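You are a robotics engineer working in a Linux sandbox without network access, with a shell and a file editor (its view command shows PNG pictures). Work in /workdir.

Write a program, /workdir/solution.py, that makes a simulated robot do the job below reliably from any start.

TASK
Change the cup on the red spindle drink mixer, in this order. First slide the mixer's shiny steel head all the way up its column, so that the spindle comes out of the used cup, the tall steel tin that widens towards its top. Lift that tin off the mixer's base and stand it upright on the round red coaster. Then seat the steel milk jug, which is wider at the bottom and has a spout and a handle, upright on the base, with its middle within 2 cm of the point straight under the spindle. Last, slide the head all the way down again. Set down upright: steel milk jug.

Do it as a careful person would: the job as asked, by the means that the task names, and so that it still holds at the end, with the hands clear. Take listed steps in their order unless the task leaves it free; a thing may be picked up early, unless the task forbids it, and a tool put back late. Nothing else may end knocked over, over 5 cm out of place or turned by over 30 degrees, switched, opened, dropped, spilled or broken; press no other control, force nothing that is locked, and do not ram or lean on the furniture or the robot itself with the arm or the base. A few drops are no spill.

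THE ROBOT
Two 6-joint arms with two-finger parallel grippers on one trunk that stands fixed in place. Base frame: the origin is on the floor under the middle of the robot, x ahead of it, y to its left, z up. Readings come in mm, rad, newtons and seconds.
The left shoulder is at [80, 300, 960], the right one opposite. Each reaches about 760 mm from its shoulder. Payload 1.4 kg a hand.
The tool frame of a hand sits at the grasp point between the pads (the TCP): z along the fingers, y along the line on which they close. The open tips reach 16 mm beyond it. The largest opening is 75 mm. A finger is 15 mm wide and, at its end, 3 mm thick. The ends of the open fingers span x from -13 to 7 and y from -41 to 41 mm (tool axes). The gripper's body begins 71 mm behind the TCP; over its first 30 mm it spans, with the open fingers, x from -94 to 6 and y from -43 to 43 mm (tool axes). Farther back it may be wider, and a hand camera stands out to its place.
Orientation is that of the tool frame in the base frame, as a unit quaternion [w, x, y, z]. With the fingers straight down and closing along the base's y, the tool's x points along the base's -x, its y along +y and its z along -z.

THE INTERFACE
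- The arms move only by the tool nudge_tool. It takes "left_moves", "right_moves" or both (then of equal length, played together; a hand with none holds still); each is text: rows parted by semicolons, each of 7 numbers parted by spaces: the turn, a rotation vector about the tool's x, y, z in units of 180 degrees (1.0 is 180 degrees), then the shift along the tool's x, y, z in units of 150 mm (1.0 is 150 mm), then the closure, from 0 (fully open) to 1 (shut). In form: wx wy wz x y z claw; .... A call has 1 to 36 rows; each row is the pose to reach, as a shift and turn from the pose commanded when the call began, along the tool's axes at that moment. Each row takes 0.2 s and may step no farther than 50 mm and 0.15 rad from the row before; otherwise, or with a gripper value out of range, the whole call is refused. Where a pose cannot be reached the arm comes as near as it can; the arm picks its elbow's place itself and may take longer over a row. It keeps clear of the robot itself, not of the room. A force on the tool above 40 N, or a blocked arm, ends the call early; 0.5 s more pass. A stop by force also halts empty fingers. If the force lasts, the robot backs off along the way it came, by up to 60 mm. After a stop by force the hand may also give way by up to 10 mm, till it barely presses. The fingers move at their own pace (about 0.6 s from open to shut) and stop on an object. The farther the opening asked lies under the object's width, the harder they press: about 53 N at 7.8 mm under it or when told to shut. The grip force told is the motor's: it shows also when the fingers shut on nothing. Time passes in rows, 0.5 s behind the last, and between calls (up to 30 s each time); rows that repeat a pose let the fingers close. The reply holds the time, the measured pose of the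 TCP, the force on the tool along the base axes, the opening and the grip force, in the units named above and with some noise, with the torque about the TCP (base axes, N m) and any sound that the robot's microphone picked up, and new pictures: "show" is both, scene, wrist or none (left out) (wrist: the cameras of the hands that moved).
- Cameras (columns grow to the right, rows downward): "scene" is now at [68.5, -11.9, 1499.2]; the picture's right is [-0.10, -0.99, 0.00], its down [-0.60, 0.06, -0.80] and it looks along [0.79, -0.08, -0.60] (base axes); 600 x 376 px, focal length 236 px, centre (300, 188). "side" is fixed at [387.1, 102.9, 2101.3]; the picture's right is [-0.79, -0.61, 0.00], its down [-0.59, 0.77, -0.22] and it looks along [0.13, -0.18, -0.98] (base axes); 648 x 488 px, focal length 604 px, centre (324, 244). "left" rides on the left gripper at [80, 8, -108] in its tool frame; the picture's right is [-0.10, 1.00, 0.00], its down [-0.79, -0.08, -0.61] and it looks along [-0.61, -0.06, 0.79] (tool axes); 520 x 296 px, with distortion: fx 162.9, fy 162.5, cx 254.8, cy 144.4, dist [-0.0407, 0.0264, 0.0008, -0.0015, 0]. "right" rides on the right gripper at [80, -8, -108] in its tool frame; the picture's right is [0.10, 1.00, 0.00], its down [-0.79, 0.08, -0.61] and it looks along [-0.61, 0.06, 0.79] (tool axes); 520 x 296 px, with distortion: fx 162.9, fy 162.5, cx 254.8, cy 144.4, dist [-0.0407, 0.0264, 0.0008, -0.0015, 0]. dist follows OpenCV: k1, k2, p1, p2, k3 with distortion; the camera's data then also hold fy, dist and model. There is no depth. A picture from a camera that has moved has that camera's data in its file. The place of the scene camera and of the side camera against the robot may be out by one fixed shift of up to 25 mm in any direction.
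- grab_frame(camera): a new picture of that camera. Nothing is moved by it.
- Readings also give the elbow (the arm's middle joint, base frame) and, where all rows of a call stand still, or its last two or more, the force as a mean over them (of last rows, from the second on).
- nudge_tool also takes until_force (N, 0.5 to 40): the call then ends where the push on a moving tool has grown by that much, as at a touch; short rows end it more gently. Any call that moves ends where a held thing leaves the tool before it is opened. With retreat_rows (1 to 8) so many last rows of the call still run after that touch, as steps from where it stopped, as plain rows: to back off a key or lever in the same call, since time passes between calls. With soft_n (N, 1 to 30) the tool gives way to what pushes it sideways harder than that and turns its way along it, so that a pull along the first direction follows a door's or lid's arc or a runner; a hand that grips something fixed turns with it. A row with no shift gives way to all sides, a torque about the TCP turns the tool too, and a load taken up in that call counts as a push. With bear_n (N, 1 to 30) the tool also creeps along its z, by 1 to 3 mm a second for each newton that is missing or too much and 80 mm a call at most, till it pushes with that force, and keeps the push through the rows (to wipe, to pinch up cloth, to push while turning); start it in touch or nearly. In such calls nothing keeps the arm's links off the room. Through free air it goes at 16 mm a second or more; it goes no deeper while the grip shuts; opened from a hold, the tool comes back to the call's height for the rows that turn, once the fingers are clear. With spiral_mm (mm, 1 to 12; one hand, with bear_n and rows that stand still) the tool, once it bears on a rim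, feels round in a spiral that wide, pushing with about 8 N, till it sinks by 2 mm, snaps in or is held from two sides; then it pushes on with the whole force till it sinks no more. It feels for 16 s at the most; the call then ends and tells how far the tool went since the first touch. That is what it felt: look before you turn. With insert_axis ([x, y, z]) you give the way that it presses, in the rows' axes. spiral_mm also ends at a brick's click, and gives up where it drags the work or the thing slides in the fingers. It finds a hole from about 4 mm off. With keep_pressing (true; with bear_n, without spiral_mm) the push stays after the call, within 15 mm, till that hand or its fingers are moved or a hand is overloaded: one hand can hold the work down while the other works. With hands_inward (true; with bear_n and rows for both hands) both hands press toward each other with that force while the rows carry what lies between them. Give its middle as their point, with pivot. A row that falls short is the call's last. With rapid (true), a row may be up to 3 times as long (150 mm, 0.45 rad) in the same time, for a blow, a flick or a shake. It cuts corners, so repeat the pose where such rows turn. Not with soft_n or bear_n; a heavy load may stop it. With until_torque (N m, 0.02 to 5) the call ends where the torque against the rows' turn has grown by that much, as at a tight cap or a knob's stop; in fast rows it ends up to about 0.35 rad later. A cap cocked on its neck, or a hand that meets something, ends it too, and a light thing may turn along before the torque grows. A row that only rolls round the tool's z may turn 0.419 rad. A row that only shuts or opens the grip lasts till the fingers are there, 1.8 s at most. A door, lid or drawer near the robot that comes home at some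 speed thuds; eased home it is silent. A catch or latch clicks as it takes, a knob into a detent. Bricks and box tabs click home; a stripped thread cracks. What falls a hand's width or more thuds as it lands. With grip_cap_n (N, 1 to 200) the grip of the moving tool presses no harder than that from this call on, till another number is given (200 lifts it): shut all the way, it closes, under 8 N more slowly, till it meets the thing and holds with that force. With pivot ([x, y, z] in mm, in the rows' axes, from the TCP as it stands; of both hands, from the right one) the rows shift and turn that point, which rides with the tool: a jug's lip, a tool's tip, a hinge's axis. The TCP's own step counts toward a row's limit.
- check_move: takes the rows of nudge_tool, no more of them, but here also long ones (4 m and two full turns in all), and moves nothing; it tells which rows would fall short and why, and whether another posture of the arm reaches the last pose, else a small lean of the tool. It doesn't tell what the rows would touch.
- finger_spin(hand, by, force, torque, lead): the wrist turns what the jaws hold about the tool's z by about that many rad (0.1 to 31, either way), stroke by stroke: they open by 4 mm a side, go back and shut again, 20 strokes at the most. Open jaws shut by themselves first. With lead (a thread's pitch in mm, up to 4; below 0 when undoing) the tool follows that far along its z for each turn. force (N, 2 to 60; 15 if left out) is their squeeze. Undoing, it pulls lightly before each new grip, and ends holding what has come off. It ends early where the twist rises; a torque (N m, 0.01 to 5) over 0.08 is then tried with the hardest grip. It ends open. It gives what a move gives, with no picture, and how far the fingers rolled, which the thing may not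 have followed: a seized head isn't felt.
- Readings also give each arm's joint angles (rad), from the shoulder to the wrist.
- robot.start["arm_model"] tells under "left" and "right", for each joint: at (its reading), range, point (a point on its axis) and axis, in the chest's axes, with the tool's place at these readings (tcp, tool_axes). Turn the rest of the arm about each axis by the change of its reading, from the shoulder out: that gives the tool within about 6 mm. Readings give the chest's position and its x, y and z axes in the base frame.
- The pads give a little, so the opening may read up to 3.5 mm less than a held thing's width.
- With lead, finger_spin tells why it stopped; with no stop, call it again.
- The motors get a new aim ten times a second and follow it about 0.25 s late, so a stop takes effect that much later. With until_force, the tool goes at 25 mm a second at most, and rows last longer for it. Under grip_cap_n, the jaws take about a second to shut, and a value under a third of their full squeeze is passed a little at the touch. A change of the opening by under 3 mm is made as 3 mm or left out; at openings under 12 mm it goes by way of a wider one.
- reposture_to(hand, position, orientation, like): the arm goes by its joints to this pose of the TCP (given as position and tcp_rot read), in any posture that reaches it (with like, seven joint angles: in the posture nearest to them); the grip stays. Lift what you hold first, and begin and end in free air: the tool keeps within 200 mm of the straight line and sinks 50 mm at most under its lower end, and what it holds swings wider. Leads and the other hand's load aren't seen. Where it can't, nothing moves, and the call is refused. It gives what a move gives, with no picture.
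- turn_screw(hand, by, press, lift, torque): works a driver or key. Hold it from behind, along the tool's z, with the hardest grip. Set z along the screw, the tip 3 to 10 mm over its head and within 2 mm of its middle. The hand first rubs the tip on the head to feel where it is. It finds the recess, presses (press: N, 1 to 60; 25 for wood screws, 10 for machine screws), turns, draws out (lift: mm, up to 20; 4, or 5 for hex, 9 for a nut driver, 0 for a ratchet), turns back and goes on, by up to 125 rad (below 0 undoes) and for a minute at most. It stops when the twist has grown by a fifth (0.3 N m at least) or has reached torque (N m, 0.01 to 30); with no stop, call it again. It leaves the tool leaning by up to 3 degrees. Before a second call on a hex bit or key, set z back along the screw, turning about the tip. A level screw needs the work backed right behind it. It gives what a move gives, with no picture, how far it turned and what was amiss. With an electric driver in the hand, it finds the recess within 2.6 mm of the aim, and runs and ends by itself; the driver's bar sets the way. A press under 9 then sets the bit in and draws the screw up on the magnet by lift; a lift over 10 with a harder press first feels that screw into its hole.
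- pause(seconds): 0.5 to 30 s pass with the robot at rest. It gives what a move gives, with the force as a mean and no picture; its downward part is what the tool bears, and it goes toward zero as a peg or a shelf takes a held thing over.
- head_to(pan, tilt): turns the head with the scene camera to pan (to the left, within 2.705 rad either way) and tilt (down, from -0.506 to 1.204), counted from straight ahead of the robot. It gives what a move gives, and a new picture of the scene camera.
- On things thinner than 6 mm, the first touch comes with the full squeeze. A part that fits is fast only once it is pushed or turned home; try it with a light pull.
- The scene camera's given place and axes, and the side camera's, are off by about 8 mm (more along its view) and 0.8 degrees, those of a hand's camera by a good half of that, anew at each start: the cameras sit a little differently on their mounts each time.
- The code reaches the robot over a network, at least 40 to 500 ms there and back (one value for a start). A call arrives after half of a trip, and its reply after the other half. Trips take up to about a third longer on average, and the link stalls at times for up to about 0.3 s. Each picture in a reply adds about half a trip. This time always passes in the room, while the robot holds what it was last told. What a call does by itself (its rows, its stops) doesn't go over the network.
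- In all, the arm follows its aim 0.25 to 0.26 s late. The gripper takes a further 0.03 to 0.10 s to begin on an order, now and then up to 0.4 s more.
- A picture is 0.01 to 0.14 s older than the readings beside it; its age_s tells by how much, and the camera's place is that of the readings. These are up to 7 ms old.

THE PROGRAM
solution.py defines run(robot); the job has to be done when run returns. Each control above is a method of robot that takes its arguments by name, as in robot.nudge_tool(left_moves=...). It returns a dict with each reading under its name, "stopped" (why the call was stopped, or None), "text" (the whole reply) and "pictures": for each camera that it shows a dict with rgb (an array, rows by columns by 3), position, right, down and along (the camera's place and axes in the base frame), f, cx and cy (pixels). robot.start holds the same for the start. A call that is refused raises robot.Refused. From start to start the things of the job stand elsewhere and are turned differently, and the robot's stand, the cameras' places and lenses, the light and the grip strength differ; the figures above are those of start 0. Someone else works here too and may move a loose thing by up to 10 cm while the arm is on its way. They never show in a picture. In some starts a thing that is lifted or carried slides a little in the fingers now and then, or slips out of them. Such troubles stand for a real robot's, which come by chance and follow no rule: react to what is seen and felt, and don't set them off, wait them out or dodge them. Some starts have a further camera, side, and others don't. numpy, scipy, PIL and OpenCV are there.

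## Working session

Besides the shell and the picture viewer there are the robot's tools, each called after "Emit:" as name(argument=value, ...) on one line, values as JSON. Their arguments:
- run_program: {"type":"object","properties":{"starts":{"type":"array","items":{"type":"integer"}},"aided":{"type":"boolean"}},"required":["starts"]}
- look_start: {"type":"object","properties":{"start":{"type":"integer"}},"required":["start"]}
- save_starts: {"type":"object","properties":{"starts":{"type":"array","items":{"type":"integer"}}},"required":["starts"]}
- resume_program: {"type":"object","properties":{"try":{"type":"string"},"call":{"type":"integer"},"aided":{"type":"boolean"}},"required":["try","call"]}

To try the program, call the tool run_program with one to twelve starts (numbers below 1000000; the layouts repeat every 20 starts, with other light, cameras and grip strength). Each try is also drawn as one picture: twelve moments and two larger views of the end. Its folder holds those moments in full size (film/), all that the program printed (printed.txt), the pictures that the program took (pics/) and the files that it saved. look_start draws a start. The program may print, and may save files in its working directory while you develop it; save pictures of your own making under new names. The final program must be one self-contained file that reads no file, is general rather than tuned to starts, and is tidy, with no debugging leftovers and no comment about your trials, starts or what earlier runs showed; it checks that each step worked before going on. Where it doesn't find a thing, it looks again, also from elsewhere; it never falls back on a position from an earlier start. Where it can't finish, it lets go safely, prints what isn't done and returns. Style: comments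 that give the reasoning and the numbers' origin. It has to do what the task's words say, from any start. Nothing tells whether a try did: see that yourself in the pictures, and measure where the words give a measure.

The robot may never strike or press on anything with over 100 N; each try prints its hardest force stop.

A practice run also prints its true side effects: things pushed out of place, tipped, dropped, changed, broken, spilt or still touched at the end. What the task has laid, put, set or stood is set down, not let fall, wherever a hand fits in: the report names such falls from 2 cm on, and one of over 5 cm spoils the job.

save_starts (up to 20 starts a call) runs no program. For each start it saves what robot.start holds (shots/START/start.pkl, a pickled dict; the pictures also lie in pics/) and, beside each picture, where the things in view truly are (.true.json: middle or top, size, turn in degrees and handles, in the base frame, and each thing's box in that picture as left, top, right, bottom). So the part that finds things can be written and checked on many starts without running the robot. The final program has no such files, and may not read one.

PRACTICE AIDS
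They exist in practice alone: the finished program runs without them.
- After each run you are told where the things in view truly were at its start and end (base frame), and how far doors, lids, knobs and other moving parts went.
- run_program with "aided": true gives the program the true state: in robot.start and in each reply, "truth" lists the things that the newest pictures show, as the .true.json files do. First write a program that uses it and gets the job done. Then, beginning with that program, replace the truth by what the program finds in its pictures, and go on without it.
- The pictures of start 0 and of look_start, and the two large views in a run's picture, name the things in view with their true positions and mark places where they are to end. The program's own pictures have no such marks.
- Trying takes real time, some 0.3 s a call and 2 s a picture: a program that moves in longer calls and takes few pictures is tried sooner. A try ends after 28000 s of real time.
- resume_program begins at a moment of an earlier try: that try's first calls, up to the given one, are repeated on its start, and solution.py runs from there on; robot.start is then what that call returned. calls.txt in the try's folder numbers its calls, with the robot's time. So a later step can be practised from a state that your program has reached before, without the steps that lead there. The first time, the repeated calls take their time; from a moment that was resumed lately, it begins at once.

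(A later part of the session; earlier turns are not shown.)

```bash
cd /workdir; cat src/50_bench.py src/60_plan.py
```

```text
COUNTER = 900.0  # the bench's frame has the counter here; each camera is shifted to agree
MIXER, HEAD, COASTER = Mixer("mixer"), Head("mixer's head"), Coaster("coaster")
TIN = Vessel("tin", foot=30, rim=43, height=130, weight=1.3)
JUG = Jug("jug", foot=43.5, rim=34, height=110, weight=2.0)
BASE_HEIGHT = -Mixer.BASE[2][0]


class Relief:
    """How high things stand over the counter, on a grid of 5 mm."""

    ORIGIN, CELL, SIZE = np.array([100.0, -700.0]), 5.0, (200, 280)

    def __init__(self, edge):
        self.edge = edge
        self.top = np.zeros(self.SIZE, np.float32)
        self.points = grid(*map(range, self.SIZE)).reshape(*self.SIZE, 2) * self.CELL + self.ORIGIN
        self._grown = {}

    def near(self, place, radius):
        return flat(self.points - place[:2]) <= radius

    def box(self, place, yaw, xs, ys):
        x, y = np.moveaxis((self.points - place[:2]) @ spin(yaw)[:2, :2], -1, 0)
        return (x >= xs[0]) & (x <= xs[1]) & (y >= ys[0]) & (y <= ys[1])

    def add(self, cells, height):
        self.top = np.maximum(self.top, np.float32(height) * cells)

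    def highest(self, places, radius):
        """The greatest height within a radius of each place."""
        n = int(round(radius / self.CELL))
        if n not in self._grown:
            self._grown[n] = cv2.dilate(self.top, cv2.getStructuringElement(cv2.MORPH_ELLIPSE, (2 * n + 1,) * 2))
        cells = np.clip(np.round((places[:, :2] - self.ORIGIN) / self.CELL), 0, np.subtract(self.SIZE, 1))
        return self._grown[n][tuple(cells.astype(int).T)]

    def on_counter(self, places, margin):
        return places[:, 0] > self.edge + margin


class Bench:
    """Where the things of the job are, and how to find them in a picture."""

    SEARCHED = grid(np.arange(390, 900, 6), span(540, 6), [COUNTER])  # all that the arms can reach
    # A thing in plain view scores 0.3 to 0.5, and the best of the clutter about 0.2.
    CLEAR, FAINT = 0.26, 0.12

    def __init__(self):
        self.place, self.yaw = {}, dict.fromkeys((MIXER, HEAD, COASTER, TIN, JUG), 0.0)
        self.edge = None

    def head_lift(self):
        return round(self.place[HEAD][2] - self.place[MIXER][2])

    def set_lift(self, lift):
        """Pictures tell the head's lift within 10 mm; near an end of its travel it is taken to be there."""
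        end = 0.0 if lift < Head.TRAVEL / 2 else Head.TRAVEL
        self.place[HEAD] = self.place[MIXER] + (end if abs(lift - end) < 15 else lift) * UP

    def from_seat(self, places):
        return (places - self.place[MIXER]) @ spin(self.yaw[MIXER])

    def over_base(self, places):
        x, y, _ = np.moveaxis(self.from_seat(places), -1, 0)
        return (x > Mixer.BASE[0][0]) & (x < Mixer.BASE[0][1]) & (np.abs(y) < Mixer.BASE[1][1])

    def grounded(self, thing, places):
        """The places at the height where the thing would rest there."""
        rise = np.where(self.over_base(places), BASE_HEIGHT, 0.0)
        if thing is COASTER:
            rise = rise + Coaster.THICK
        elif COASTER in self.place:
            rise = rise + Coaster.THICK * (flat(places - self.place[COASTER]) < Coaster.RADIUS)
        return places * (1, 1, 0) + (COUNTER + rise[..., None]) * UP

    def hull(self, vessel):
        return self.place[vessel] + vessel.hull() @ spin(self.yaw[vessel]).T

    def find_mixer(self, view):
        """Place, yaw and score of the mixer; its height is left free, as that shows the camera's own."""
        guesses = grid(np.arange(400, 950, 10), span(600, 10), [COUNTER + BASE_HEIGHT], span(60, 15))
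        # Points on the base's corners and the column, which a vessel on the seat hides only in part.
        probes = np.array([(-55, -55, 0), (-55, 55, 0), (20, -65, 0), (20, 65, 0), (80, 0, 150), (80, 0, 200)])
        pixels = view.project(guesses[:, None, :3] + probes @ spin(guesses[:, 3]).swapaxes(1, 2))
        guesses = guesses[view.sample(view.redness(), pixels).mean(1) > 0.45]
        if not len(guesses):
            return None, 0.0, 0.0
        rough, _ = search(lambda x, blur: MIXER.fit(view, x[:, :3], spin(x[:, 3]), blur), guesses, (4, 4, 0, 2), 2)
        axes = sight_axes(view, rough[:3] + 60 * UP)
        x, score = search(lambda x, blur: MIXER.fit(view, rough[:3] + x[:, :3] @ axes, spin(x[:, 3]), blur),
                          grid(span(64, 8), span(12, 4), span(12, 4), rough[3] + span(4, 4)), (4, 2, 2, 1), 1)
        return rough[:3] + x[:3] @ axes, x[3], score

    def find_edge(self, view):
        """The counter's front: the first long edge across the picture, coming from the mixer."""
        seat = self.place[MIXER]
        xs = seat[0] - np.arange(100, 400, 2)
        lines = grid(xs, seat[1] + np.arange(0, 600, 10), [COUNTER]).reshape(len(xs), -1, 3)
        match, _ = view.match(lines, heading(90.0))
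        found = np.flatnonzero(match.mean(1) > 0.4)
        return xs[found[0]] if len(found) else xs[0]

    def find_lift(self, view):
        """How far up the head is, and the score of that."""
        seat, turned = self.place[MIXER], spin(self.yaw[MIXER])
        x, score = search(lambda x, blur: HEAD.fit(view, seat + x, turned, blur),
                          grid([0], span(3, 3), np.arange(-6, Head.TRAVEL + 9, 3)), (0, 1, 2), 1)
        return x[2], score

    def find(self, view, thing, around=None, radius=0):
        """Place, yaw and score of a loose thing: within a radius of a place, or anywhere."""
        places = self.SEARCHED
        if around is not None:
            step = min(radius / 4, 5)
            places = around + grid(span(radius, step), span(radius, step), [0])
        x, y, _ = self.from_seat(places).T
        places = self.grounded(thing, places[(np.abs(y) > 100) | (x < (-100 if thing is COASTER else 45)) | (x > 160)])
        others = [v for v in (TIN, JUG) if v is not thing and v in self.place]
        if thing is COASTER:
            # The vessels mirror red, and one may stand on it.
            view = view.without(*map(self.hull, others))
            red = view.sample(view.redness(), view.project(places[:, None] + 35 * heading(np.arange(0, 360, 30))))
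            places = places[red.mean(1) > 0.15]
        else:
            for other in others:
                places = places[flat(places - self.place[other]) > TIN.foot + JUG.foot - 10]
        if not len(places):
            return None, 0.0, 0.0
        shape = JUG.body if thing is JUG else thing
        place, score = search(lambda x, blur: shape.fit(view, x, np.eye(3), blur), places, (2, 2, 0))
        if thing is not JUG:
            return place, 0.0, score
        x, score = search(lambda x, blur: JUG.fit(view, x[:, :3], spin(x[:, 3]), blur),
                          np.r_[place, 0] + grid(span(3, 3), span(3, 3), [0], np.arange(-180, 180, 6)), (2, 2, 0, 4), 0.7)
        return x[:3], x[3], score

    def displacement(self, view, things, doubt):
        """How far from their places things show in a picture (one shift for all), and the score there.

        Doubt is the spread to expect, in mm: along the line of sight, across it, and up.
        """
        first = things[0]
        axes = sight_axes(view, self.place[first] + (Head.BAR if first is HEAD else 60 * UP))

        def fit(x, blur):
            return sum(t.fit(view, self.place[t] + x @ axes, spin(self.yaw[t]), blur) for t in things)

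        guesses = grid(*[span(2.5 * d, step) for d, step in zip(doubt, (8, 4, 4))])
        x, _ = search(lambda x, blur: fit(x, blur) - 0.01 * ((x / doubt) ** 2).sum(1), guesses, (3, 2, 2))
        return x @ axes, fit(x[None], 0)[0]

    def overhead(self):
        """Points up the raised spindle and head, and the radius at each: agitator, shaft, handle."""
        z = Head.TIP + np.arange(0, 250, 10)
        radii = np.select([z < Head.TIP + 20, z < Head.PROFILE[0][1]], [11, 4], 6 - Head.BAR[0])
        return self.place[MIXER] + (z[:, None] + Head.TRAVEL) * UP, radii

    def relief(self, without):
        relief = Relief(self.edge)
        seat, yaw = self.place[MIXER], self.yaw[MIXER]
        # The back of the counter, from the column on, is where the bar's other things stand; some are
        # glass and hardly show. So all of it counts as a tumbler high, save where the job's things are.
        back = relief.box(seat, yaw, (70, 900), (-900, 900))
        back &= ~relief.box(seat, yaw, (0, Mixer.COLUMN[0][0]), Mixer.BASE[1])
        for thing in (COASTER, TIN, JUG):
            back &= ~relief.near(self.place[thing], 70)
        relief.add(back, 90)
        relief.add(relief.box(seat, yaw, *Mixer.BASE[:2]), BASE_HEIGHT)
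        relief.add(relief.box(seat, yaw, *Mixer.COLUMN[:2]), 600)
        relief.add(relief.near(self.place[COASTER], Coaster.RADIUS), Coaster.THICK)
        for vessel in (TIN, JUG):
            if vessel is not without:
                cells = relief.near(self.place[vessel], vessel.reach)
                if vessel is JUG:
                    cells |= relief.box(self.place[JUG], self.yaw[JUG], (-45, Jug.HANDLE[:, 0].max()), (-14, 14))
                relief.add(cells, vessel.height + self.place[vessel][2] - COUNTER)
        return relief


class Grasp:
    """A pinch on a vessel's rim: both vessels are too wide for the jaws.

    The fingers point along the wall, on its left (side 1) or right (-1),
    one inside and one outside. Offset and axes give the tool against the
    vessel's foot while the hand points straight ahead.
    """

    OPENING = 28.0
    # The hand at that opening, as faces (normal in tool axes with y unsigned, distance): the tips,
    # under side and top, the fingers' slanting backs and sides, and the body's sides.
    FACES = np.array([(0, 0, 1, 16), (1, 0, 0, 7), (-1, 0, 0, 94),
                      (-0.73, 0, 0.68, 20), (0, 0.96, 0.29, 21), (0, 1, 0, 43)])

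    def __init__(self, arm, vessel, side, pitch):
        self.arm, self.vessel, self.side, self.pitch = arm, vessel, side, pitch
        # A flat finger can lie along some 38 mm of the round wall; the steeper, the deeper it gets.
        slope = np.tan(np.radians(pitch))
        depth = self.depth = min(38 * slope, 24)
        slant = np.arctan2(vessel.rim - vessel.foot, vessel.height)
        self.axes = turn([-side * slant, 0, 0]) @ attitude(0, pitch)
        tip = np.array([depth / slope / 2, side * (vessel.radius(vessel.height - depth / 2) - 4),
                        vessel.height - depth])
        self.offset = tip - self.axes @ np.array([5.0, 0.0, 16.0])
        self.handle = None

    def pose(self, foot, yaw, back=0.0, up=0.0):
        turned = spin(yaw)
        return foot + turned @ (self.offset + np.array([-back, 0, up])), turned @ self.axes

    def foot(self):
        """Where the vessel's foot is by the hand's pose, and the hand's yaw."""
        place, axes = self.arm.pose()
        turned = axes @ self.axes.T
        return place - turned @ self.offset, bearing(turned[:, 0])

    def handle_cost(self, handle):
        """For the jug's handle at an angle from the hand's yaw: the fingers must miss it and the spout."""
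        apart = np.abs(wrap(handle - 90 * self.side))
        cost = np.where((apart >= 50) & (apart <= 120), 2 * np.abs(apart - 85), np.inf)
        return cost if self.vessel is JUG else np.zeros_like(cost)

    def usual_hang(self, handle):
        """How the vessel gives in the pinch: a shift (mm), a lean aside and ahead, and its yaw (degrees).

        The jug's wall narrows upwards, so the pads squeeze its foot forward and its handle round to them.
        """
        return np.array([4, 0, -6, 0, -8, handle + 12 * self.side] if self.vessel is JUG else [0] * 6, float)

    def hanging(self, hangs):
        """For each hang: the foot's shift and the vessel's axes."""
        pinch = np.array([0, self.side * self.vessel.rim, self.vessel.height - 8])
        lean = turn(np.radians(hangs[:, 3:] * (1, 1, 0)))
        return pinch + hangs[:, :3] - lean @ pinch, lean @ spin(hangs[:, 5])

    def holding(self, hang):
        """This grasp as it is with the vessel hanging so; its height then goes by the foot's low edge."""
        (shift,), (axes,) = self.hanging(hang[None])
        held = copy.copy(self)
        held.offset = self.offset - shift + self.vessel.foot * flat(axes[:, 2]) * UP
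        held.handle = hang[5] if self.vessel is JUG else None
        return held

    def parts(self, back=0.0, up=0.0):
        """The hand's low parts as balls against the vessel's foot: its camera, stalk and fingers."""
        balls = [((80, -8 * self.arm.side, -108), 26), ((40, 0, -120), 26), ((-15, 0, -55), 30), ((-5, 0, 0), 15)]
        return [(self.offset + np.array([-back, 0, up]) + self.axes @ c - r * UP, r) for c, r in balls]

    def spindle_cost(self, bench, feet, yaws):
        """Grows as the open hand nears the raised spindle. The faces overstate the fingers by up to 8 mm."""
        place, axes = self.pose(feet, yaws)
        points, radii = bench.overhead()
        near = flat(place - points[0]) < 200
        local = (points - place[near, None]) @ axes[near]
        local[..., 1] = np.abs(local[..., 1])
        gap = np.full(len(feet), np.inf)
        gap[near] = ((local @ self.FACES[:, :3].T - self.FACES[:, 3]).max(-1) - radii).min(-1)
        return np.where(gap > -8, np.maximum(2 - gap, 0), np.inf)


class Ways:
    """Where a grasp can take its vessel: a lattice of places on the counter and yaws of the hand.

    The vessel is carried low, so that it stays upright if it slips: each
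    state has the least lift that clears what stands there, and lift costs.
    """

    STEP = 15
    YAWS = np.arange(-60, 61, 10)
    MARGIN = 18  # the arm's lag, and the doubt in where things stand
    HOVER = 20

    def __init__(self, grasp, bench, spare):
        vessel, relief, seat = grasp.vessel, bench.relief(without=grasp.vessel), bench.place[MIXER]
        xs, ys = (np.arange(low + (at - low) % self.STEP, high, self.STEP)
                  for low, high, at in ((380, 790, seat[0]), (-450, 460, seat[1])))
        self.shape = len(xs), len(ys), len(self.YAWS)
        states = grid(xs, ys, self.YAWS)
        self.feet, self.yaws = states * (1, 1, 0) + COUNTER * UP, states[:, 2]
        turned = spin(self.yaws)

        def needed(parts):
            tops = [relief.highest(self.feet + turned @ low, r + self.MARGIN) for low, r in parts]
            return np.max([np.where(top > 0, top - low[2], -np.inf) for top, (low, _) in zip(tops, parts)], 0)

        body = [(z * UP, max(vessel.radius(z), vessel.radius(z + 45))) for z in (0, 45, 90)]
        if grasp.handle is not None:
            body.append((63 * heading(grasp.handle) + 30 * UP, 12))
        hand, body = needed(grasp.parts()), needed(body)
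        self.lift = np.maximum(np.maximum(hand, body), 0) + self.HOVER
        lifted = self.feet + self.lift[:, None] * UP
        # 10 mm more leave room for the command, which leads by the load.
        self.open = grasp.arm.reaches(*grasp.pose(lifted + 10 * UP, self.yaws), spare)
        under = flat(self.feet - seat) < vessel.reach + 2 * self.MARGIN
        self.open &= ~under | (self.lift <= BASE_HEIGHT + self.HOVER)
        cost = self.lift / self.HOVER + grasp.spindle_cost(bench, lifted, self.yaws)
        cost += relief.highest(self.feet, vessel.reach + 2 * self.MARGIN) > self.lift
        cost += 20 * ~relief.on_counter(self.feet, 20)
        self.open &= np.isfinite(cost)

        self.awkward = 0.1 * (self.yaws - bearing(self.feet - grasp.arm.shoulder)) ** 2
        self.hand_fits = self.open & (np.maximum(hand, needed(grasp.parts(60, 30))) < -5)
        self.may_stand = self.hand_fits & (body < 0) & relief.on_counter(self.feet, vessel.foot + 15)

        index = np.arange(len(states)).reshape(self.shape)
        padded = np.pad(np.where(self.open.reshape(self.shape), index, -1), 1, constant_values=-1)
        starts, ends, costs = [], [], []
        for step in grid(*[(-1, 0, 1)] * 3).astype(int):
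            end = padded[tuple(slice(1 + s, 1 + s + n) for s, n in zip(step, self.shape))].ravel()
            start = np.flatnonzero(self.open & (end >= 0) & step.any())
            starts.append(start)
            ends.append(end[start])
            costs.append(np.linalg.norm(step * (self.STEP, self.STEP, 10)) * (cost[start] + cost[end[start]]) / 2)
        self.graph = coo_matrix((np.concatenate(costs), (np.concatenate(starts), np.concatenate(ends))),
                                shape=(len(states),) * 2).tocsr()

    def ends(self, place):
        """The states at a place in which the hand can come and go."""
        states = np.argmin(flat(self.feet - place)) + np.arange(len(self.YAWS))
        return states[self.hand_fits[states]]

    def nearest(self, place, yaw):
        """The open state next to a pose, or None if that is over two steps away."""
        off = np.where(self.open, np.hypot(flat(self.feet - place), self.yaws - yaw), np.inf)
        return np.argmin(off) if off.min() < 2 * self.STEP else None

    def costs(self, starts):
        return dijkstra(self.graph, indices=starts, min_only=True)

    def path(self, start, end):
        """From one (foot, yaw) to over another. Each state is as high as its neighbours need."""
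        first, last = self.nearest(*start), self.nearest(*end)
        if first is None or last is None:
            raise Trouble("an end of the way is out of reach")
        states, before = [last], dijkstra(self.graph, indices=first, return_predecessors=True)[1]
        while states[0] != first:
            if before[states[0]] < 0:
                raise Trouble("the way is barred")
            states.insert(0, before[states[0]])
        lifts = [self.lift[states[max(k - 1, 0):k + 2]].max() for k in range(len(states))]
        way = [start] + [(self.feet[s], self.yaws[s]) for s in states[1:-1]] + [end]
        return [(foot * (1, 1, 0) + (COUNTER + lift) * UP, yaw)
                for (foot, yaw), lift in zip(way, lifts * 2)]


def grasps_of(arm, vessel):
    """The grasps to try, each with what it costs (in mm of way): shallow ones hold less well."""
    return [(Grasp(arm, vessel, side, pitch), cost + 60 * (side != arm.side))
            for pitch, cost in ((35, 0), (25, 60), (20, 900), (17, 3000)) for side in (1, -1)]


def plan_transfer(arms, bench, vessel, goal):
    """The best next carry as (grasp, yaw, stop, yaw at the end); stop is None if it ends at the goal.

    Where no arm can do it in one, the vessel is stood at a stop and taken anew.
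    """
    spare = 12
    choices = [(grasp, extra, Ways(grasp, bench, spare)) for arm in arms for grasp, extra in grasps_of(arm, vessel)]
    # What the rest costs from each place, for each direction of the handle.
    handles, onward = np.arange(0, 360, 10), np.inf
    for grasp, extra, ways in choices:
        loaded = grasp.holding(grasp.usual_hang(0))
        loaded.handle = None
        loaded = Ways(loaded, bench, spare)
        ends = loaded.ends(bench.place[goal])
        if len(ends):
            cost = np.where(ways.may_stand, loaded.costs(ends) + extra + ways.awkward, np.inf)
            cost = cost.reshape(-1, len(Ways.YAWS), 1) + grasp.handle_cost(handles - Ways.YAWS[:, None])
            onward = np.minimum(onward, cost.min(1))
    options = []
    for grasp, extra, ways in choices:
        for start in ways.ends(bench.place[vessel]):
            yaw = ways.yaws[start]
            handle = wrap(bench.yaw[vessel] - yaw)
            first = extra + ways.awkward[start] + grasp.handle_cost(handle)
            first += 100 * grasp.spindle_cost(bench, bench.place[vessel][None], np.array([yaw]))[0]
            if not np.isfinite(first):
                continue
            hang = grasp.usual_hang(handle)
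            own = Ways(grasp.holding(hang), bench, spare) if vessel is JUG else ways
            cost = first + own.costs([start]) + own.awkward
            options += [(cost[end], grasp, yaw, None, own.yaws[end]) for end in own.ends(bench.place[goal])]
            if np.ndim(onward):
                turned = np.round((hang[5] + own.yaws) / 10).astype(int) % len(handles)
                rest = onward[np.arange(len(cost)) // len(Ways.YAWS), turned]
                cost = np.where(own.may_stand, cost + rest + 1500, np.inf)
                end = np.argmin(cost)
                options.append((cost[end], grasp, yaw, own.feet[end], own.yaws[end]))
    best = min(options, key=lambda option: option[0], default=(np.inf,))
    if not np.isfinite(best[0]):
        raise Trouble(f"no arm has a clear way for the {vessel.name}")
    return best[1:]
```

```bash
cd /workdir; cat src/70_lookout.py src/75_steps.py src/79_job.py
```

```text
class Lookout:
    """Keeps the bench up to date with the head's camera, and sets the hands right by it."""

    GAZES = (0.0, 0.68), (-0.4, 0.75), (0.4, 0.75)  # pan and tilt; the first shows the raised head too
    MOVED = 15  # the head's camera places things within 8 mm

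    def __init__(self, link, arms, bench):
        self.link, self.arms, self.bench = link, arms, bench
        self.errors = {}

    def scene(self, gaze):
        """The head's picture, levelled by the room's edges and shifted to agree on the mixer; None without it."""
        bench = self.bench
        view = View(self.link.call("head_to", pan=gaze[0], tilt=gaze[1])["pictures"]["scene"])
        if gaze in self.errors:
            level, shift = self.errors[gaze]
            view.axes = view.axes @ level
        else:
            found = view.room_turn(np.radians(grid(*[span(2, 2)] * 3)))
            level = np.eye(3) if found is None else turn(found)
            view.axes = view.axes @ level
            if MIXER in bench.place:
                shift, score = bench.displacement(view, [MIXER], (8, 6, 6))
            else:
                seat, yaw, score = bench.find_mixer(view)
            if score < 0.2:
                return None
            if MIXER not in bench.place:
                shift = (seat[2] - COUNTER - BASE_HEIGHT) * UP
                bench.place[MIXER] = seat - shift
                bench.yaw[MIXER] = bench.yaw[HEAD] = yaw
            self.errors[gaze] = level, shift
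        view.eye = view.eye - shift
        return view

    def views(self):
        """Pictures from more and more places: the head's gazes, then each hand's."""
        for gaze in self.GAZES:
            view = self.scene(gaze)
            if view is not None:
                yield view
        if MIXER in self.bench.place:
            for arm in self.arms:
                for y in (250, 0):
                    yield arm.face(np.array([self.bench.place[MIXER][0] - 80, y * arm.side, COUNTER]), 0)
                arm.park()

    def spot(self, view, thing, radius=None):
        """Whether the view shows the thing: still in its place, or clearly in another, which is then noted."""
        bench = self.bench
        known = bench.place.get(thing)
        stayed = 0.0 if known is None else bench.find(view, thing, known, 12)[2]
        place, yaw, score = bench.find(view, thing, known, radius) if radius else bench.find(view, thing)
        if score > max(Bench.CLEAR, stayed + 0.05) and (known is None or flat(place - known) > self.MOVED):
            bench.place[thing], bench.yaw[thing] = place, yaw
            return True
        # The tin hides most of the coaster that it stands on.
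        covered = thing is COASTER and known is not None and flat(bench.place.get(TIN, 0) - known) < Coaster.RADIUS
        return stayed > Bench.FAINT or covered

    def survey(self):
        """Find all the things of the job. The arms are parked."""
        bench, missing = self.bench, [HEAD, TIN, JUG, COASTER]
        for view in self.views():
            if bench.edge is None:
                bench.edge = bench.find_edge(view)
            if HEAD in missing:
                lift, score = bench.find_lift(view)
                if score > 0.08:
                    bench.set_lift(lift)
                    missing.remove(HEAD)
            missing = [thing for thing in missing if thing is HEAD or not self.spot(view, thing)]
            if not missing:
                return
        if MIXER not in bench.place:
            missing = [MIXER]
        raise Trouble("no picture shows the " + " or the ".join(thing.name for thing in missing))

    def watch(self, arm, held):
        """With a vessel in hand: whether another loose thing has been moved."""
        view = self.scene(self.GAZES[0])
        if view is None:
            return False
        view = view.without(*arm.hulls(), self.bench.hull(held))
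        things = [thing for thing in (TIN, JUG, COASTER) if thing is not held]
        before = [self.bench.place[thing] for thing in things]
        for thing in things:
            self.spot(view, thing, 110)
        return any(flat(self.bench.place[thing] - place) > 0 for thing, place in zip(things, before))

    def align(self, arm, view, things, doubt):
        """Set an arm right by things that its picture shows. Doubt is as in Bench.displacement."""
        bench, thing = self.bench, things[0]
        shift, score = bench.displacement(view, things, doubt)
        gone = score < Bench.FAINT
        if thing not in (MIXER, HEAD):
            place, _, elsewhere = bench.find(view, thing, bench.place[thing], 110)
            gone = gone or (elsewhere > score + 0.05 and flat(place - shift - bench.place[thing]) > self.MOVED)
            if gone:
                del bench.place[thing]
        if gone:
            raise Trouble(f"the {arm.name} hand's camera doesn't show the {thing.name} where it stood")
        arm.correct(view, shift)

    def sight(self, arm, thing, yaw):
        """Face a thing and set the arm right by it; for one on the mixer's base, by the mixer."""
        bench = self.bench
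        view = arm.face(bench.place[thing], yaw)
        mark = MIXER if bench.over_base(bench.place[thing]) else thing
        # Unsighted, the arm and the head's camera disagree by up to 40 mm; from posture to posture, by 10.
        self.align(arm, view, [mark], (10, 8, 7) if arm.sighted else (16, 16, 14))
        if mark is not thing:
            self.refine(view, thing)
        elif thing is JUG:
            bench.yaw[JUG] = bench.find(view, JUG, bench.place[JUG], 4)[1]

    def refine(self, view, vessel):
        """Take a vessel's place from a hand's picture."""
        bench = self.bench
        place, yaw, score = bench.find(view, vessel, bench.place.pop(vessel), 45)
        if score < 0.18:
            raise Trouble(f"the hand's camera doesn't show the {vessel.name} where it should stand")
        bench.place[vessel], bench.yaw[vessel] = place, yaw


class Slide:
    """Slides the mixer's head to an end of its column, by the bar of its handle."""

    def __init__(self, lookout, up):
        self.lookout, self.bench, self.up = lookout, lookout.bench, up
        self.arm = min(lookout.arms, key=lambda arm: flat(self.bench.place[MIXER] - arm.shoulder))
        self.ahead = heading(self.bench.yaw[MIXER])

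    def bar(self):
        return self.bench.place[HEAD] + spin(self.bench.yaw[HEAD]) @ Head.BAR

    def run(self):
        arm, bench = self.arm, self.bench
        self.lookout.sight(arm, MIXER, bench.yaw[MIXER])
        # The fingers close above and below the bar. Pointing them up a little lengthens the reach.
        top = self.bar() + (Head.TRAVEL - bench.head_lift() + 10) * UP
        for pitch in (-5, -15, -25):
            axes = attitude(bench.yaw[MIXER], pitch, -90 * arm.side)
            if arm.reaches(top, axes, 20):
                break
        arm.spread(45)
        try:
            arm.travel((self.bar() - 110 * self.ahead, axes), within=6)
            view = arm.look()
            self.lookout.align(arm, view, [HEAD, MIXER], (7, 7, 7))
            arm.move((self.bar() - 45 * self.ahead, axes), within=4)
            arm.move((self.bar() - 4 * self.ahead, axes), within=3, speed=50)
            if not 6 < arm.grip(0) < 15:  # the bar is 12 mm thick
                raise Trouble("the fingers didn't shut on the bar of the mixer's head")
            arm.relax()
            self.push()
        finally:
            arm.relax()
            arm.grip(45)
            place, axes = arm.pose()
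            arm.move((place - np.clip(110 + (place - self.bar()) @ self.ahead, 0, 130) * self.ahead, axes), speed=80)

    def push(self):
        """Strokes along the column, until one at the end of the travel gains nothing."""
        arm, bench = self.arm, self.bench
        way = 1 if self.up else -1
        # The head moves at about 17 N upwards and 4 N downwards: friction, and its own weight.
        force = 18 if self.up else -6
        (origin, axes), joints, lift = arm.read(), arm.joints(), bench.head_lift()

        def pushing(z, share):
            return arm.chain.leading(origin * (1, 1, 0) + z * UP, axes, share * force * UP, joints)

        for _ in range(12):
            z = arm.read()[0][2]
            left = Head.TRAVEL - bench.head_lift() if self.up else bench.head_lift()
            # Once it slips it runs on by up to 15 mm, so the last strokes are short and it is eased home.
            stroke = way * np.clip(left - 25, 6, 45)
            # A lead that bent the soft wrist would tip the mixer, so each command is that for a plain force.
            rows = [pushing(z, share) for share in np.sin(np.linspace(0, np.pi / 2, 15)[1:])]
            rows += [pushing(z + part * stroke, 1) for part in np.minimum(np.arange(1, 16) / 12, 1)]
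            rows += [pushing(z + stroke, share) for share in np.linspace(1, 0, 8)[1:]]
            arm.play(rows)
            now = arm.read()[0][2]
            bench.place[HEAD] = bench.place[MIXER] + (lift + now - origin[2]) * UP
            if way * (now - z) < 1.5:
                if left < 8 and abs(force) > (19 if self.up else 7):
                    return
                force += 2 * way
                if abs(force) > (26 if self.up else 14):
                    break
        raise Trouble(f"the mixer's head stopped {bench.head_lift():.0f} mm up its column")


class Carry:
    """Takes a vessel by its rim and stands it at its goal, or at a stop on the way."""

    def __init__(self, lookout, vessel, goal):
        self.lookout, self.bench, self.vessel, self.goal = lookout, lookout.bench, vessel, goal
        self.grasp, self.yaw, self.stop, self.end_yaw = plan_transfer(lookout.arms, self.bench, vessel, goal)
        self.arm, self.held, self.hang = self.grasp.arm, self.grasp, None

    def run(self):
        arm, bench, lookout, vessel = self.arm, self.bench, self.lookout, self.vessel
        lookout.sight(arm, vessel, self.yaw)
        end_shift = None
        if self.stop is None:
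            # The vessel will block the hand's view, so the goal is sighted beforehand.
            shift = arm.shift
            lookout.sight(arm, self.goal, self.end_yaw)
            end_shift, arm.shift = arm.shift, shift
            lookout.sight(arm, vessel, self.yaw)
        self.hover()
        origin, shift = bench.place[vessel], arm.shift
        try:
            self.pinch()
            self.bring(self.target, self.end_yaw, shift if end_shift is None else end_shift)
        except Trouble:
            if self.holds():
                self.bring(lambda: origin, self.yaw, shift)
            raise
        finally:
            self.let_go()
        view = arm.face(bench.place[vessel if self.stop is not None else self.goal], self.end_yaw)
        if bench.over_base(bench.place[vessel]):
            lookout.align(arm, view, [MIXER], (3, 3, 3))
        lookout.refine(view, vessel)

    def target(self):
        if self.stop is not None:
            return self.stop
        if self.vessel is JUG:
            return self.bench.place[self.goal] - Jug.MIDDLE / 2 * heading(self.end_yaw + self.hang[5])
        return self.bench.place[self.goal]

    def hover(self):
        """A last look, from just before and above the rim: the steeper, the surer its range."""
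        arm, foot = self.arm, self.bench.place[self.vessel]
        if self.bench.over_base(foot):
            pose = self.grasp.pose(foot, self.yaw, back=50, up=35)
        else:
            place = self.grasp.pose(foot, self.yaw, back=35, up=65)[0]
            poses = [(place, attitude(self.yaw, pitch)) for pitch in (45, 35, 25, self.grasp.pitch)]
            pose = next((pose for pose in poses if arm.reaches(*pose)), poses[-1])
        arm.move(pose, within=6)
        self.lookout.align(arm, arm.look(), [self.vessel], (4, 5, 4))

    def holds(self):
        # The wall reads 4 to 11 mm in the pinch, as flat pads lie on its curve.
        return self.arm.claw == 1 and 2 < self.arm.reading("opening") < 14

    def pinch(self):
        arm, grasp, foot = self.arm, self.grasp, self.bench.place[self.vessel]
        arm.spread(Grasp.OPENING)
        arm.move(grasp.pose(foot, self.yaw, back=22, up=grasp.depth + 10), within=2.5, speed=60)
        arm.move(grasp.pose(foot, self.yaw), within=2.5, speed=40)
        arm.grip(0)
        if not self.holds():
            raise Trouble(f"the fingers didn't shut on the {self.vessel.name}'s wall")
        self.hang = grasp.usual_hang(wrap(self.bench.yaw[self.vessel] - self.yaw))
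        self.held, arm.load = grasp.holding(self.hang), self.vessel.weight
        arm.move(grasp.pose(foot + (Ways.HOVER + 5) * UP, self.yaw), speed=40)
        self.check_hold()
        self.measure()

    def check_hold(self):
        """Note where the vessel is, and make sure that it is still in the hand."""
        foot, yaw = self.held.foot()
        self.bench.place[self.vessel], self.bench.yaw[self.vessel] = foot, yaw + self.hang[5]
        if not self.holds():
            raise Trouble(f"the {self.vessel.name} has slipped out of the fingers")

    def measure(self):
        """How the vessel hangs in the pinch, from the hand's picture."""
        arm, grasp, vessel = self.arm, self.grasp, self.vessel
        view = arm.look(holding=(vessel.hull() - self.held.offset) @ grasp.axes)
        foot, _ = grasp.foot()
        turned = arm.pose()[1] @ grasp.axes.T
        jug = vessel is JUG
        doubt = np.array([4, 2.5, 4, 2, 3 if jug else 5, 12])

        def score(x, blur):
            shift, axes = grasp.hanging(self.hang + x)
            return vessel.fit(view, foot + shift @ turned.T, turned @ axes, blur) - 0.01 * ((x / doubt) ** 2).sum(1)

        guesses = grid(span(12, 4), span(4, 2), span(9, 3), span(2, 2), span(9, 3), span(16 * jug, 8))
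        self.hang = self.hang + search(score, guesses, (2, 1, 2, 1, 2, 4 * jug), starts=4)[0]
        self.held = grasp.holding(self.hang)

    def bring(self, target, yaw, end_shift):
        """Carry the vessel to just over target(), in legs, looking about after each."""
        arm, way = self.arm, None
        while way is None or way:
            if way is None:
                way = Ways(self.held, self.bench, spare=0).path(self.held.foot(), (target(), yaw))
            leg, way = way[:7], way[7:]
            # The arm's error goes over from that seen at the start to that seen at the end.
            arm.shift = arm.shift + (end_shift - arm.shift) * len(leg) / (len(leg) + len(way))
            arm.move(*[self.held.pose(*state) for state in leg], within=7, speed=80)
            self.check_hold()
            if self.lookout.watch(arm, self.vessel):
                way = None
        self.measure()
        arm.move(self.held.pose(target() + 12 * UP, yaw), within=2.5, speed=50)
        self.check_hold()

    def lower(self):
        """Down in short steps until the hand sinks no more. Friction also holds it at times, so the
        farther from where the foot should touch, the more steps have to gain nothing."""
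        arm, still = self.arm, 0
        for _ in range(40):
            z = arm.read()[0][2]
            arm.glide([(arm.command[0] - 5 * UP, arm.command[1])], 30)
            self.check_hold()
            foot = self.bench.place[self.vessel]
            height = foot[2] - self.bench.grounded(self.vessel, foot)[2]
            still = still + 1 if z - arm.read()[0][2] < 1.5 else 0
            if still >= (1 if height < 4 else 2 if height < 9 else 4):
                return

    def let_go(self):
        """Set down what is held, open, and draw the fingers out up and back."""
        arm, bench, vessel = self.arm, self.bench, self.vessel
        try:
            if self.holds() and self.hang is not None:
                self.lower()
        finally:
            if self.hang is not None:
                bench.place[vessel] = bench.grounded(vessel, bench.place[vessel])
            arm.relax()
            arm.grip(Grasp.OPENING)
            (place, axes), back = arm.pose(), -heading(self.grasp.foot()[1])
            clear = place + 22 * back + (self.grasp.depth + 12) * UP
            arm.move((clear, axes), (clear + 40 * back + 15 * UP, axes), speed=50)


class Job:
    """Looks, does the first thing that is still to be done, and looks again."""

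    ROUNDS = 16  # a job with no trouble takes five

    def __init__(self, robot):
        link = Link(robot)
        self.arms, self.bench = (Arm(link, "left"), Arm(link, "right")), Bench()
        self.lookout = Lookout(link, self.arms, self.bench)
        self.pushed = None  # the end to which the head was last felt to go: True for the top

    def tin_off(self):
        return flat(self.bench.place[TIN] - self.bench.place[COASTER])

    def jug_off(self):
        """From under the spindle to the farther of the jug's two middles: its body's, and that with the handle."""
        axis = self.bench.place[JUG] - self.bench.place[MIXER]
        return max(flat(axis), flat(axis + Jug.MIDDLE * heading(self.bench.yaw[JUG])))

    def undone(self):
        """What is left to do, in order, each with its step."""
        bench, steps = self.bench, []
        # Up to 20 mm off, the tin's foot is wholly on the coaster; for both, 3 mm go to the camera's doubt.
        tin_done, jug_done = self.tin_off() < 17, self.jug_off() < 17
        if not jug_done and not (self.pushed is True and bench.head_lift() == Head.TRAVEL):
            steps.append(("slide the head up", lambda: self.slide(True)))
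        if not tin_done:
            steps.append(("stand the tin on the coaster", lambda: self.carry(TIN, COASTER)))
        if not jug_done:
            steps.append(("seat the jug under the spindle", lambda: self.carry(JUG, MIXER)))
        if not (jug_done and self.pushed is False and bench.head_lift() == 0):
            steps.append(("slide the head down", lambda: self.slide(False)))
        return steps

    def slide(self, up):
        self.pushed = None
        Slide(self.lookout, up).run()
        self.pushed = up

    def carry(self, vessel, goal):
        for arm in self.arms:
            if not arm.sighted:
                # How far an arm truly reaches decides where the other has to leave the vessel.
                near = min((MIXER, COASTER), key=lambda thing: flat(self.bench.place[thing] - arm.shoulder))
                self.lookout.sight(arm, near, 0)
                self.clear()
        Carry(self.lookout, vessel, goal).run()

    def clear(self):
        """Park the arms: first straight back till the hand is before the mixer, then aside."""
        for arm in self.arms:
            place, axes = arm.pose()
            if place[0] > 330:
                front = self.bench.place[MIXER][0] - 170 if MIXER in self.bench.place else place[0] - 40
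                arm.travel((np.array([min(place[0], front), place[1], max(place[2], Arm.CRUISE)]), axes))
                arm.park()

    def run(self):
        """Gives what is left undone."""
        left = ["all of it"]
        for arm in self.arms:
            # The hands start low before the counter's edge.
            arm.travel((arm.pose()[0] + (-40, 0, 150), attitude(0, 75)))
            arm.park()
        for rounds_left in range(self.ROUNDS, -1, -1):
            try:
                self.lookout.survey()
            except Trouble as trouble:
                print(f"Giving up: {trouble}.")
                break
            finally:
                self.clear()
            steps = self.undone()
            left = [name for name, _ in steps]
            if not steps or not rounds_left:
                break
            try:
                steps[0][1]()
            except Trouble as trouble:
                print(f"Could not {left[0]}: {trouble}.")
            self.clear()
        return left


def run(robot):
    left = Job(robot).run()
    print("Not done: " + "; ".join(left) + "." if left else "Done.")
```

```bash
cd /workdir; cat dev/log.py dev/e7.py dev/e7a.py dev/build.sh; cat dev/draw.py
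```

```text
import pickle, functools, traceback, time as _time
np.set_printoptions(precision=1,suppress=True,linewidth=200)
LOG=[]; TRUTH={}; EV=[]; _F=open('dbg.txt','w'); _J=[]
NAMES={TIN:'mixing tin',JUG:'steel milk jug',COASTER:'cork coaster',MIXER:'drink mixer base'}
def say(*a):
    t=LOG[-1].get('time_s',0) if LOG else 0
    print('%5.1f %3d'%(t,len(LOG)),*a,file=_F,flush=True)
def true(t):
    if t is HEAD: return true(MIXER)+TRUTH.get('mixer head',{}).get('now',np.nan)*UP
    x=TRUTH.get(NAMES[t])
    if x is None: return np.full(3,np.nan)
    if t is MIXER: return np.array(x['top'],float)
    p=np.r_[x['centre'][:2],x['foot_top_z'][1 if t is COASTER else 0]]
    return p-16*heading(x['yaw']) if t is JUG else p
def tv(v):
    x=TRUTH.get(NAMES[v]); return f"T{true(v)} tilt {x['tilt']} yaw {x['yaw']}" if x else ''
_call=Link.call
def _note(r):
    for t in r.get('truth') or []:
        if t['name'] in TRUTH and t['name'] in ('mixing tin','steel milk jug','cork coaster','drink mixer'):
            d=np.subtract(t['centre'],TRUTH[t['name']]['centre'])
            if np.linalg.norm(d)>6 and not any(r.get(h+'_opening',99)<32 and np.linalg.norm(np.subtract(r[h+'_position'],t['centre']))<110 for h in ('left','right')):
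                say('!! MOVED',t['name'],d,'yaw',t.get('yaw'),'tilt',t.get('tilt'),'L',np.subtract(r.get('left_position',[0]*3),t['centre'])+d,'R',np.subtract(r.get('right_position',[0]*3),t['centre'])+d)
        TRUTH[t['name']]=t
def call(self,control,**a):
    r=_call(self,control,**a); LOG.append(dict(r,control=control)); _note(r)
    heard=[l for l in r['text'].split('\n') if 'heard' in l]
    if r['stopped'] or heard or control=='reposture_to': say('!! call',control,r['stopped'],heard)
    return r
def pic(self,c):
    r=self.robot.grab_frame(camera=c); LOG.append({**self.readings,**r,'control':'grab'}); _note(r); return r['pictures'][c]
Link.call=call; Link.picture=pic
def after(cls,name,fn):
    old=getattr(cls,name)
    def new(self,*a,**k):
        try: r=old(self,*a,**k)
        except Trouble as e:
            if not hasattr(e,'told'): say('!! TROUBLE in',name,e); e.told=1
            raise
        fn(self,r,*a,**k); return r
    setattr(cls,name,new)
def keep(kind,view,**k):
    EV.append(dict(k,kind=kind,i=len(LOG),T=dict(TRUTH),v={**view.__dict__,'_fields':{}},place={t.name:p for t,p in _J[0].bench.place.items()},yaw={t.name:p for t,p in _J[0].bench.yaw.items()}))
after(Job,'__init__',lambda s,r,robot:(_J.append(s),_note(robot.start)))
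def _survey(s,r):
    b=s.bench; m=b.place[MIXER]-true(MIXER)
    say('SURVEY frame',m,'yaw %.1f'%b.yaw[MIXER],'lift',b.head_lift(),*[f"{t.name} {b.place[t][:2]} e{(b.place[t]-true(t)-m)[:2]}" for t in (TIN,JUG,COASTER)],'jugyaw %.0f'%b.yaw[JUG],'off %.1f %.1f'%(_J[0].tin_off(),_J[0].jug_off()))
after(Lookout,'survey',_survey)
def _disp(s,r,view,things,doubt):
    say('  disp',[t.name for t in things],r[0],'%.2f'%r[1]); keep('disp',view,things=[t.name for t in things],doubt=doubt,r=r)
after(Bench,'displacement',_disp)
def _find(s,r,view,thing,around=None,radius=0):
    if r[0] is not None and radius not in (12,4):
        known=s.place.get(thing)
        if radius==45 or (known is not None and flat(r[0]-known)>15 and r[2]>0.2) or known is None:
            say('  find',thing.name,radius,r[0],'yaw %.0f'%r[1],'%.2f'%r[2],'err',r[0]-true(thing)-s.place[MIXER]+true(MIXER),tv(thing))
    if radius==45: keep('refine',view,thing=thing.name,r=r)
after(Bench,'find',_find)
after(Lookout,'align',lambda s,r,arm,view,things,doubt:say('  align',arm.name,'shift',arm.shift,'bend',np.degrees(arm.bend),'true shift',arm.shift+s.bench.place[things[0]]-true(things[0])))
after(Lookout,'watch',lambda s,r,*a:r and say('!! WATCH saw a move',*[f"{t.name} {s.bench.place[t][:2]} {tv(t)}" for t in (TIN,JUG,COASTER)]))
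after(Lookout,'refine',lambda *a:0); after(Lookout,'sight',lambda *a:0)
after(Carry,'__init__',lambda s,r,*a:say('PLAN',s.vessel.name,s.arm.name,s.grasp.side,s.grasp.pitch,s.yaw,s.stop,s.end_yaw))
def _st(msg):
    def f(s,r,*a,**k):
        arm=s.arm; foot,yaw=s.held.foot(); m=s.bench.place[MIXER]-true(MIXER)
        say('  '+msg,'foot',foot-m,'op',arm.reading('opening'),'trim',arm.trim[:3],tv(s.vessel))
    return f
for n in ('check_hold','hover','let_go'): after(Carry,n,_st(n))
after(Carry,'measure',lambda s,r:say('  HANG',s.hang,'bend',np.degrees(s.arm.bend),'handle %.0f'%(s.held.foot()[1]+s.hang[5]),tv(s.vessel)))
after(Carry,'bring',lambda s,r,target,yaw,sh:say('  AIM',target()-s.bench.place[MIXER]+true(MIXER),'true goal',true(s.goal)))
after(Carry,'pinch',lambda *a:0)
after(Arm,'grip',lambda s,r,o:say('  grip',o,r,s.reading('gripper_force'),tv(TIN),tv(JUG)))
_look=Arm.look
def look(self,holding=None):
    v=_look(self,holding); keep('look',v,arm=self.name,pose=self.pose(),shift=self.shift,bend=self.bend,held=holding is not None); return v
Arm.look=look
_play=Arm.play
def play(self,commands):
    try: _play(self,commands)
    finally: LOG[-1]['command']=self.command
    if len(commands)==36 and self.claw==1 and self.load==0:
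        h=TRUTH.get('mixer head',{}); say('  stroke z %.1f'%self.read()[0][2],h.get('now'),'mixer',true(MIXER),TRUTH.get('drink mixer',{}).get('tilt'),TRUTH.get('drink mixer',{}).get('yaw'))
Arm.play=play
after(Slide,'run',lambda s,r:say('SLID',s.up,s.bench.head_lift(),TRUTH.get('mixer head',{}).get('now')))
_run=run
def run(robot):
    t=_time.process_time()
    try: _run(robot)
    except Exception: say(traceback.format_exc()); raise
    finally:
        if TRUTH:
            j=np.array(TRUTH[NAMES[JUG]]['centre'])-true(MIXER)
            say('END tin',(true(TIN)-true(COASTER))[:2],'jug axis',(true(JUG)-true(MIXER))[:2],'box',j[:2],'worst %.1f'%max(flat(j),flat(true(JUG)-true(MIXER))),'head',TRUTH['mixer head']['now'],'cpu %.0f'%(_time.process_time()-t))
        pickle.dump([{k:v for k,v in r.items() if k!='pictures' or 'scene' in (v or {})} for r in LOG],open('log.pkl','wb')); pickle.dump(EV,open('ev.pkl','wb'))
def _run(robot):
    j=Job(robot); b=j.bench; lo=j.lookout; link=lo.link
    for arm in j.arms: arm.travel((arm.pose()[0] + (-40, 0, 150), attitude(0, 75))); arm.park()
    lo.survey(); m=b.place[MIXER]-true(MIXER); arm=j.arms[1]
    home=true(JUG)+m; rng=np.random.default_rng(int(abs(home[0]*1000+home[1]*77)))
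    cap=[200]; c0=link.call
    def capped(control,**a):
        if control=='nudge_tool' and cap[0]: a['grip_cap_n']=cap[0]; cap[0]=0
        return c0(control,**a)
    link.call=capped
    R=[]
    def state(): return dict(p=true(JUG)+m,yaw=TRUTH[NAMES[JUG]]['yaw'],tilt=TRUTH[NAMES[JUG]]['tilt'],op=arm.reading('opening'),f=arm.reading('gripper_force'),pose=arm.pose(),i=len(LOG))
    lo.sight(arm,JUG,30)
    for k in range(NTRIALS):
        if TRUTH[NAMES[JUG]]['tilt']>20: break
        b.place[JUG]=true(JUG)+m; b.yaw[JUG]=TRUTH[NAMES[JUG]]['yaw']
        par=draw_params(rng)
        c=Carry.__new__(Carry); c.lookout,c.bench,c.vessel,c.goal=lo,b,JUG,MIXER
        c.grasp=g=Grasp(arm,JUG,-1,par['pitch']); g.offset=g.offset+(par['fwd'],0,-par['dz']); g.depth+=par['dz']
        c.yaw=yaw=float(np.clip(b.yaw[JUG]+rng.uniform(12,30),10,50)); c.arm,c.held,c.hang=arm,g,None
        t=dict(par,k=k,yaw=yaw); R.append(t); say('TRIAL',k,par,yaw); foot=b.place[JUG]
        try:
            c.hover(); t['start']=state()
            arm.spread(28)
            arm.move(g.pose(foot,yaw,back=22,up=g.depth+10),within=2.5,speed=60)
            arm.move(g.pose(foot,yaw),within=2.5,speed=40); arm.look(); t['on']=state(); t['on_ev']=len(EV)-1
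            cap[0]=par['cap']; arm.grip(0); arm.play([arm.command]*3); t['shut']=state()
            c.hang=g.usual_hang(wrap(b.yaw[JUG]-yaw)); c.held,arm.load=g.holding(c.hang),JUG.weight
            arm.move(g.pose(foot+27*UP,yaw),speed=40,within=6); t['lift']=state(); c.check_hold()
            y2=float(np.clip(yaw+rng.uniform(-8,12)-t['lift']['yaw'],15,58))
            arm.move(c.held.pose(home+20*UP+(0,-70,0),yaw-10),c.held.pose(home+20*UP,y2),speed=80,within=7); t['carry']=state(); c.check_hold()
            c.measure(); t['hang']=c.hang; t['hang_ev']=len(EV)-1; t['y2']=y2
            arm.move(c.held.pose(home+12*UP,y2),within=2.5,speed=50); t['above']=state(); t['pred']=c.held.foot()[0]; c.check_hold()
        except Trouble as e:
            t['trouble']=str(e); t['lost']=state()
        try: c.let_go()
        except Trouble as e: t['trouble2']=str(e)
        cap[0]=200; t['end']=state(); t['home']=home
        p,A=arm.pose(); arm.spread(75); arm.travel((p+30*UP,A))
        pickle.dump(R,open('trials.pkl','wb'))
NTRIALS=18
def draw_params(rng): return dict(pitch=25,fwd=round(rng.uniform(-17,1)),dz=round(rng.uniform(-4,7)),cap=int(rng.choice([200,22])))
#!/bin/bash
# build.sh [extra files]
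cd /workdir; cat src/*.py "$@" > solution.py; python3 -m py_compile solution.py
import sys,glob,pickle
sys.path.insert(0,'/workdir/dev')
from cam import row,col,save,pose
def load(upto='99'):
    g={}
    exec(compile(''.join(open(f).read() for f in sorted(glob.glob('/workdir/src/*.py')) if f.split('/')[-1][:2]<=upto),'sol','exec'),g); return g
import numpy as np, cv2
np.set_printoptions(precision=1,suppress=True,linewidth=200)
def dots(v,Ps,sc=3,pad=15,flip=None,box=None):
    if not isinstance(Ps,list): Ps=[Ps]
    uv=np.concatenate([v.project(P.reshape(-1,3)) for P in Ps]); H,W=v.rgb.shape[:2]
    l,t=np.clip(uv.min(0)-pad,0,[W-20,H-20]).astype(int); r,b=np.clip(uv.max(0)+pad,[l+20,t+20],[W,H]).astype(int)
    if box: l,t,r,b=box
    im=cv2.resize(v.rgb[t:b,l:r],None,fx=sc,fy=sc,interpolation=cv2.INTER_CUBIC)
    im=(255*(im/255.)**0.75).astype(np.uint8)
    for P,c in zip(Ps,[(0,255,0),(0,255,255),(255,0,255),(255,255,0),(0,0,255)]*3):
        for u in (v.project(P.reshape(-1,3))+0.5-[l,t])*sc-0.5: cv2.circle(im,tuple(np.round(u*16).astype(int)),16,c,-1,cv2.LINE_AA,4)
    if flip is None: flip=v.dist.any()
    return im[::-1,::-1].copy() if flip else im
```

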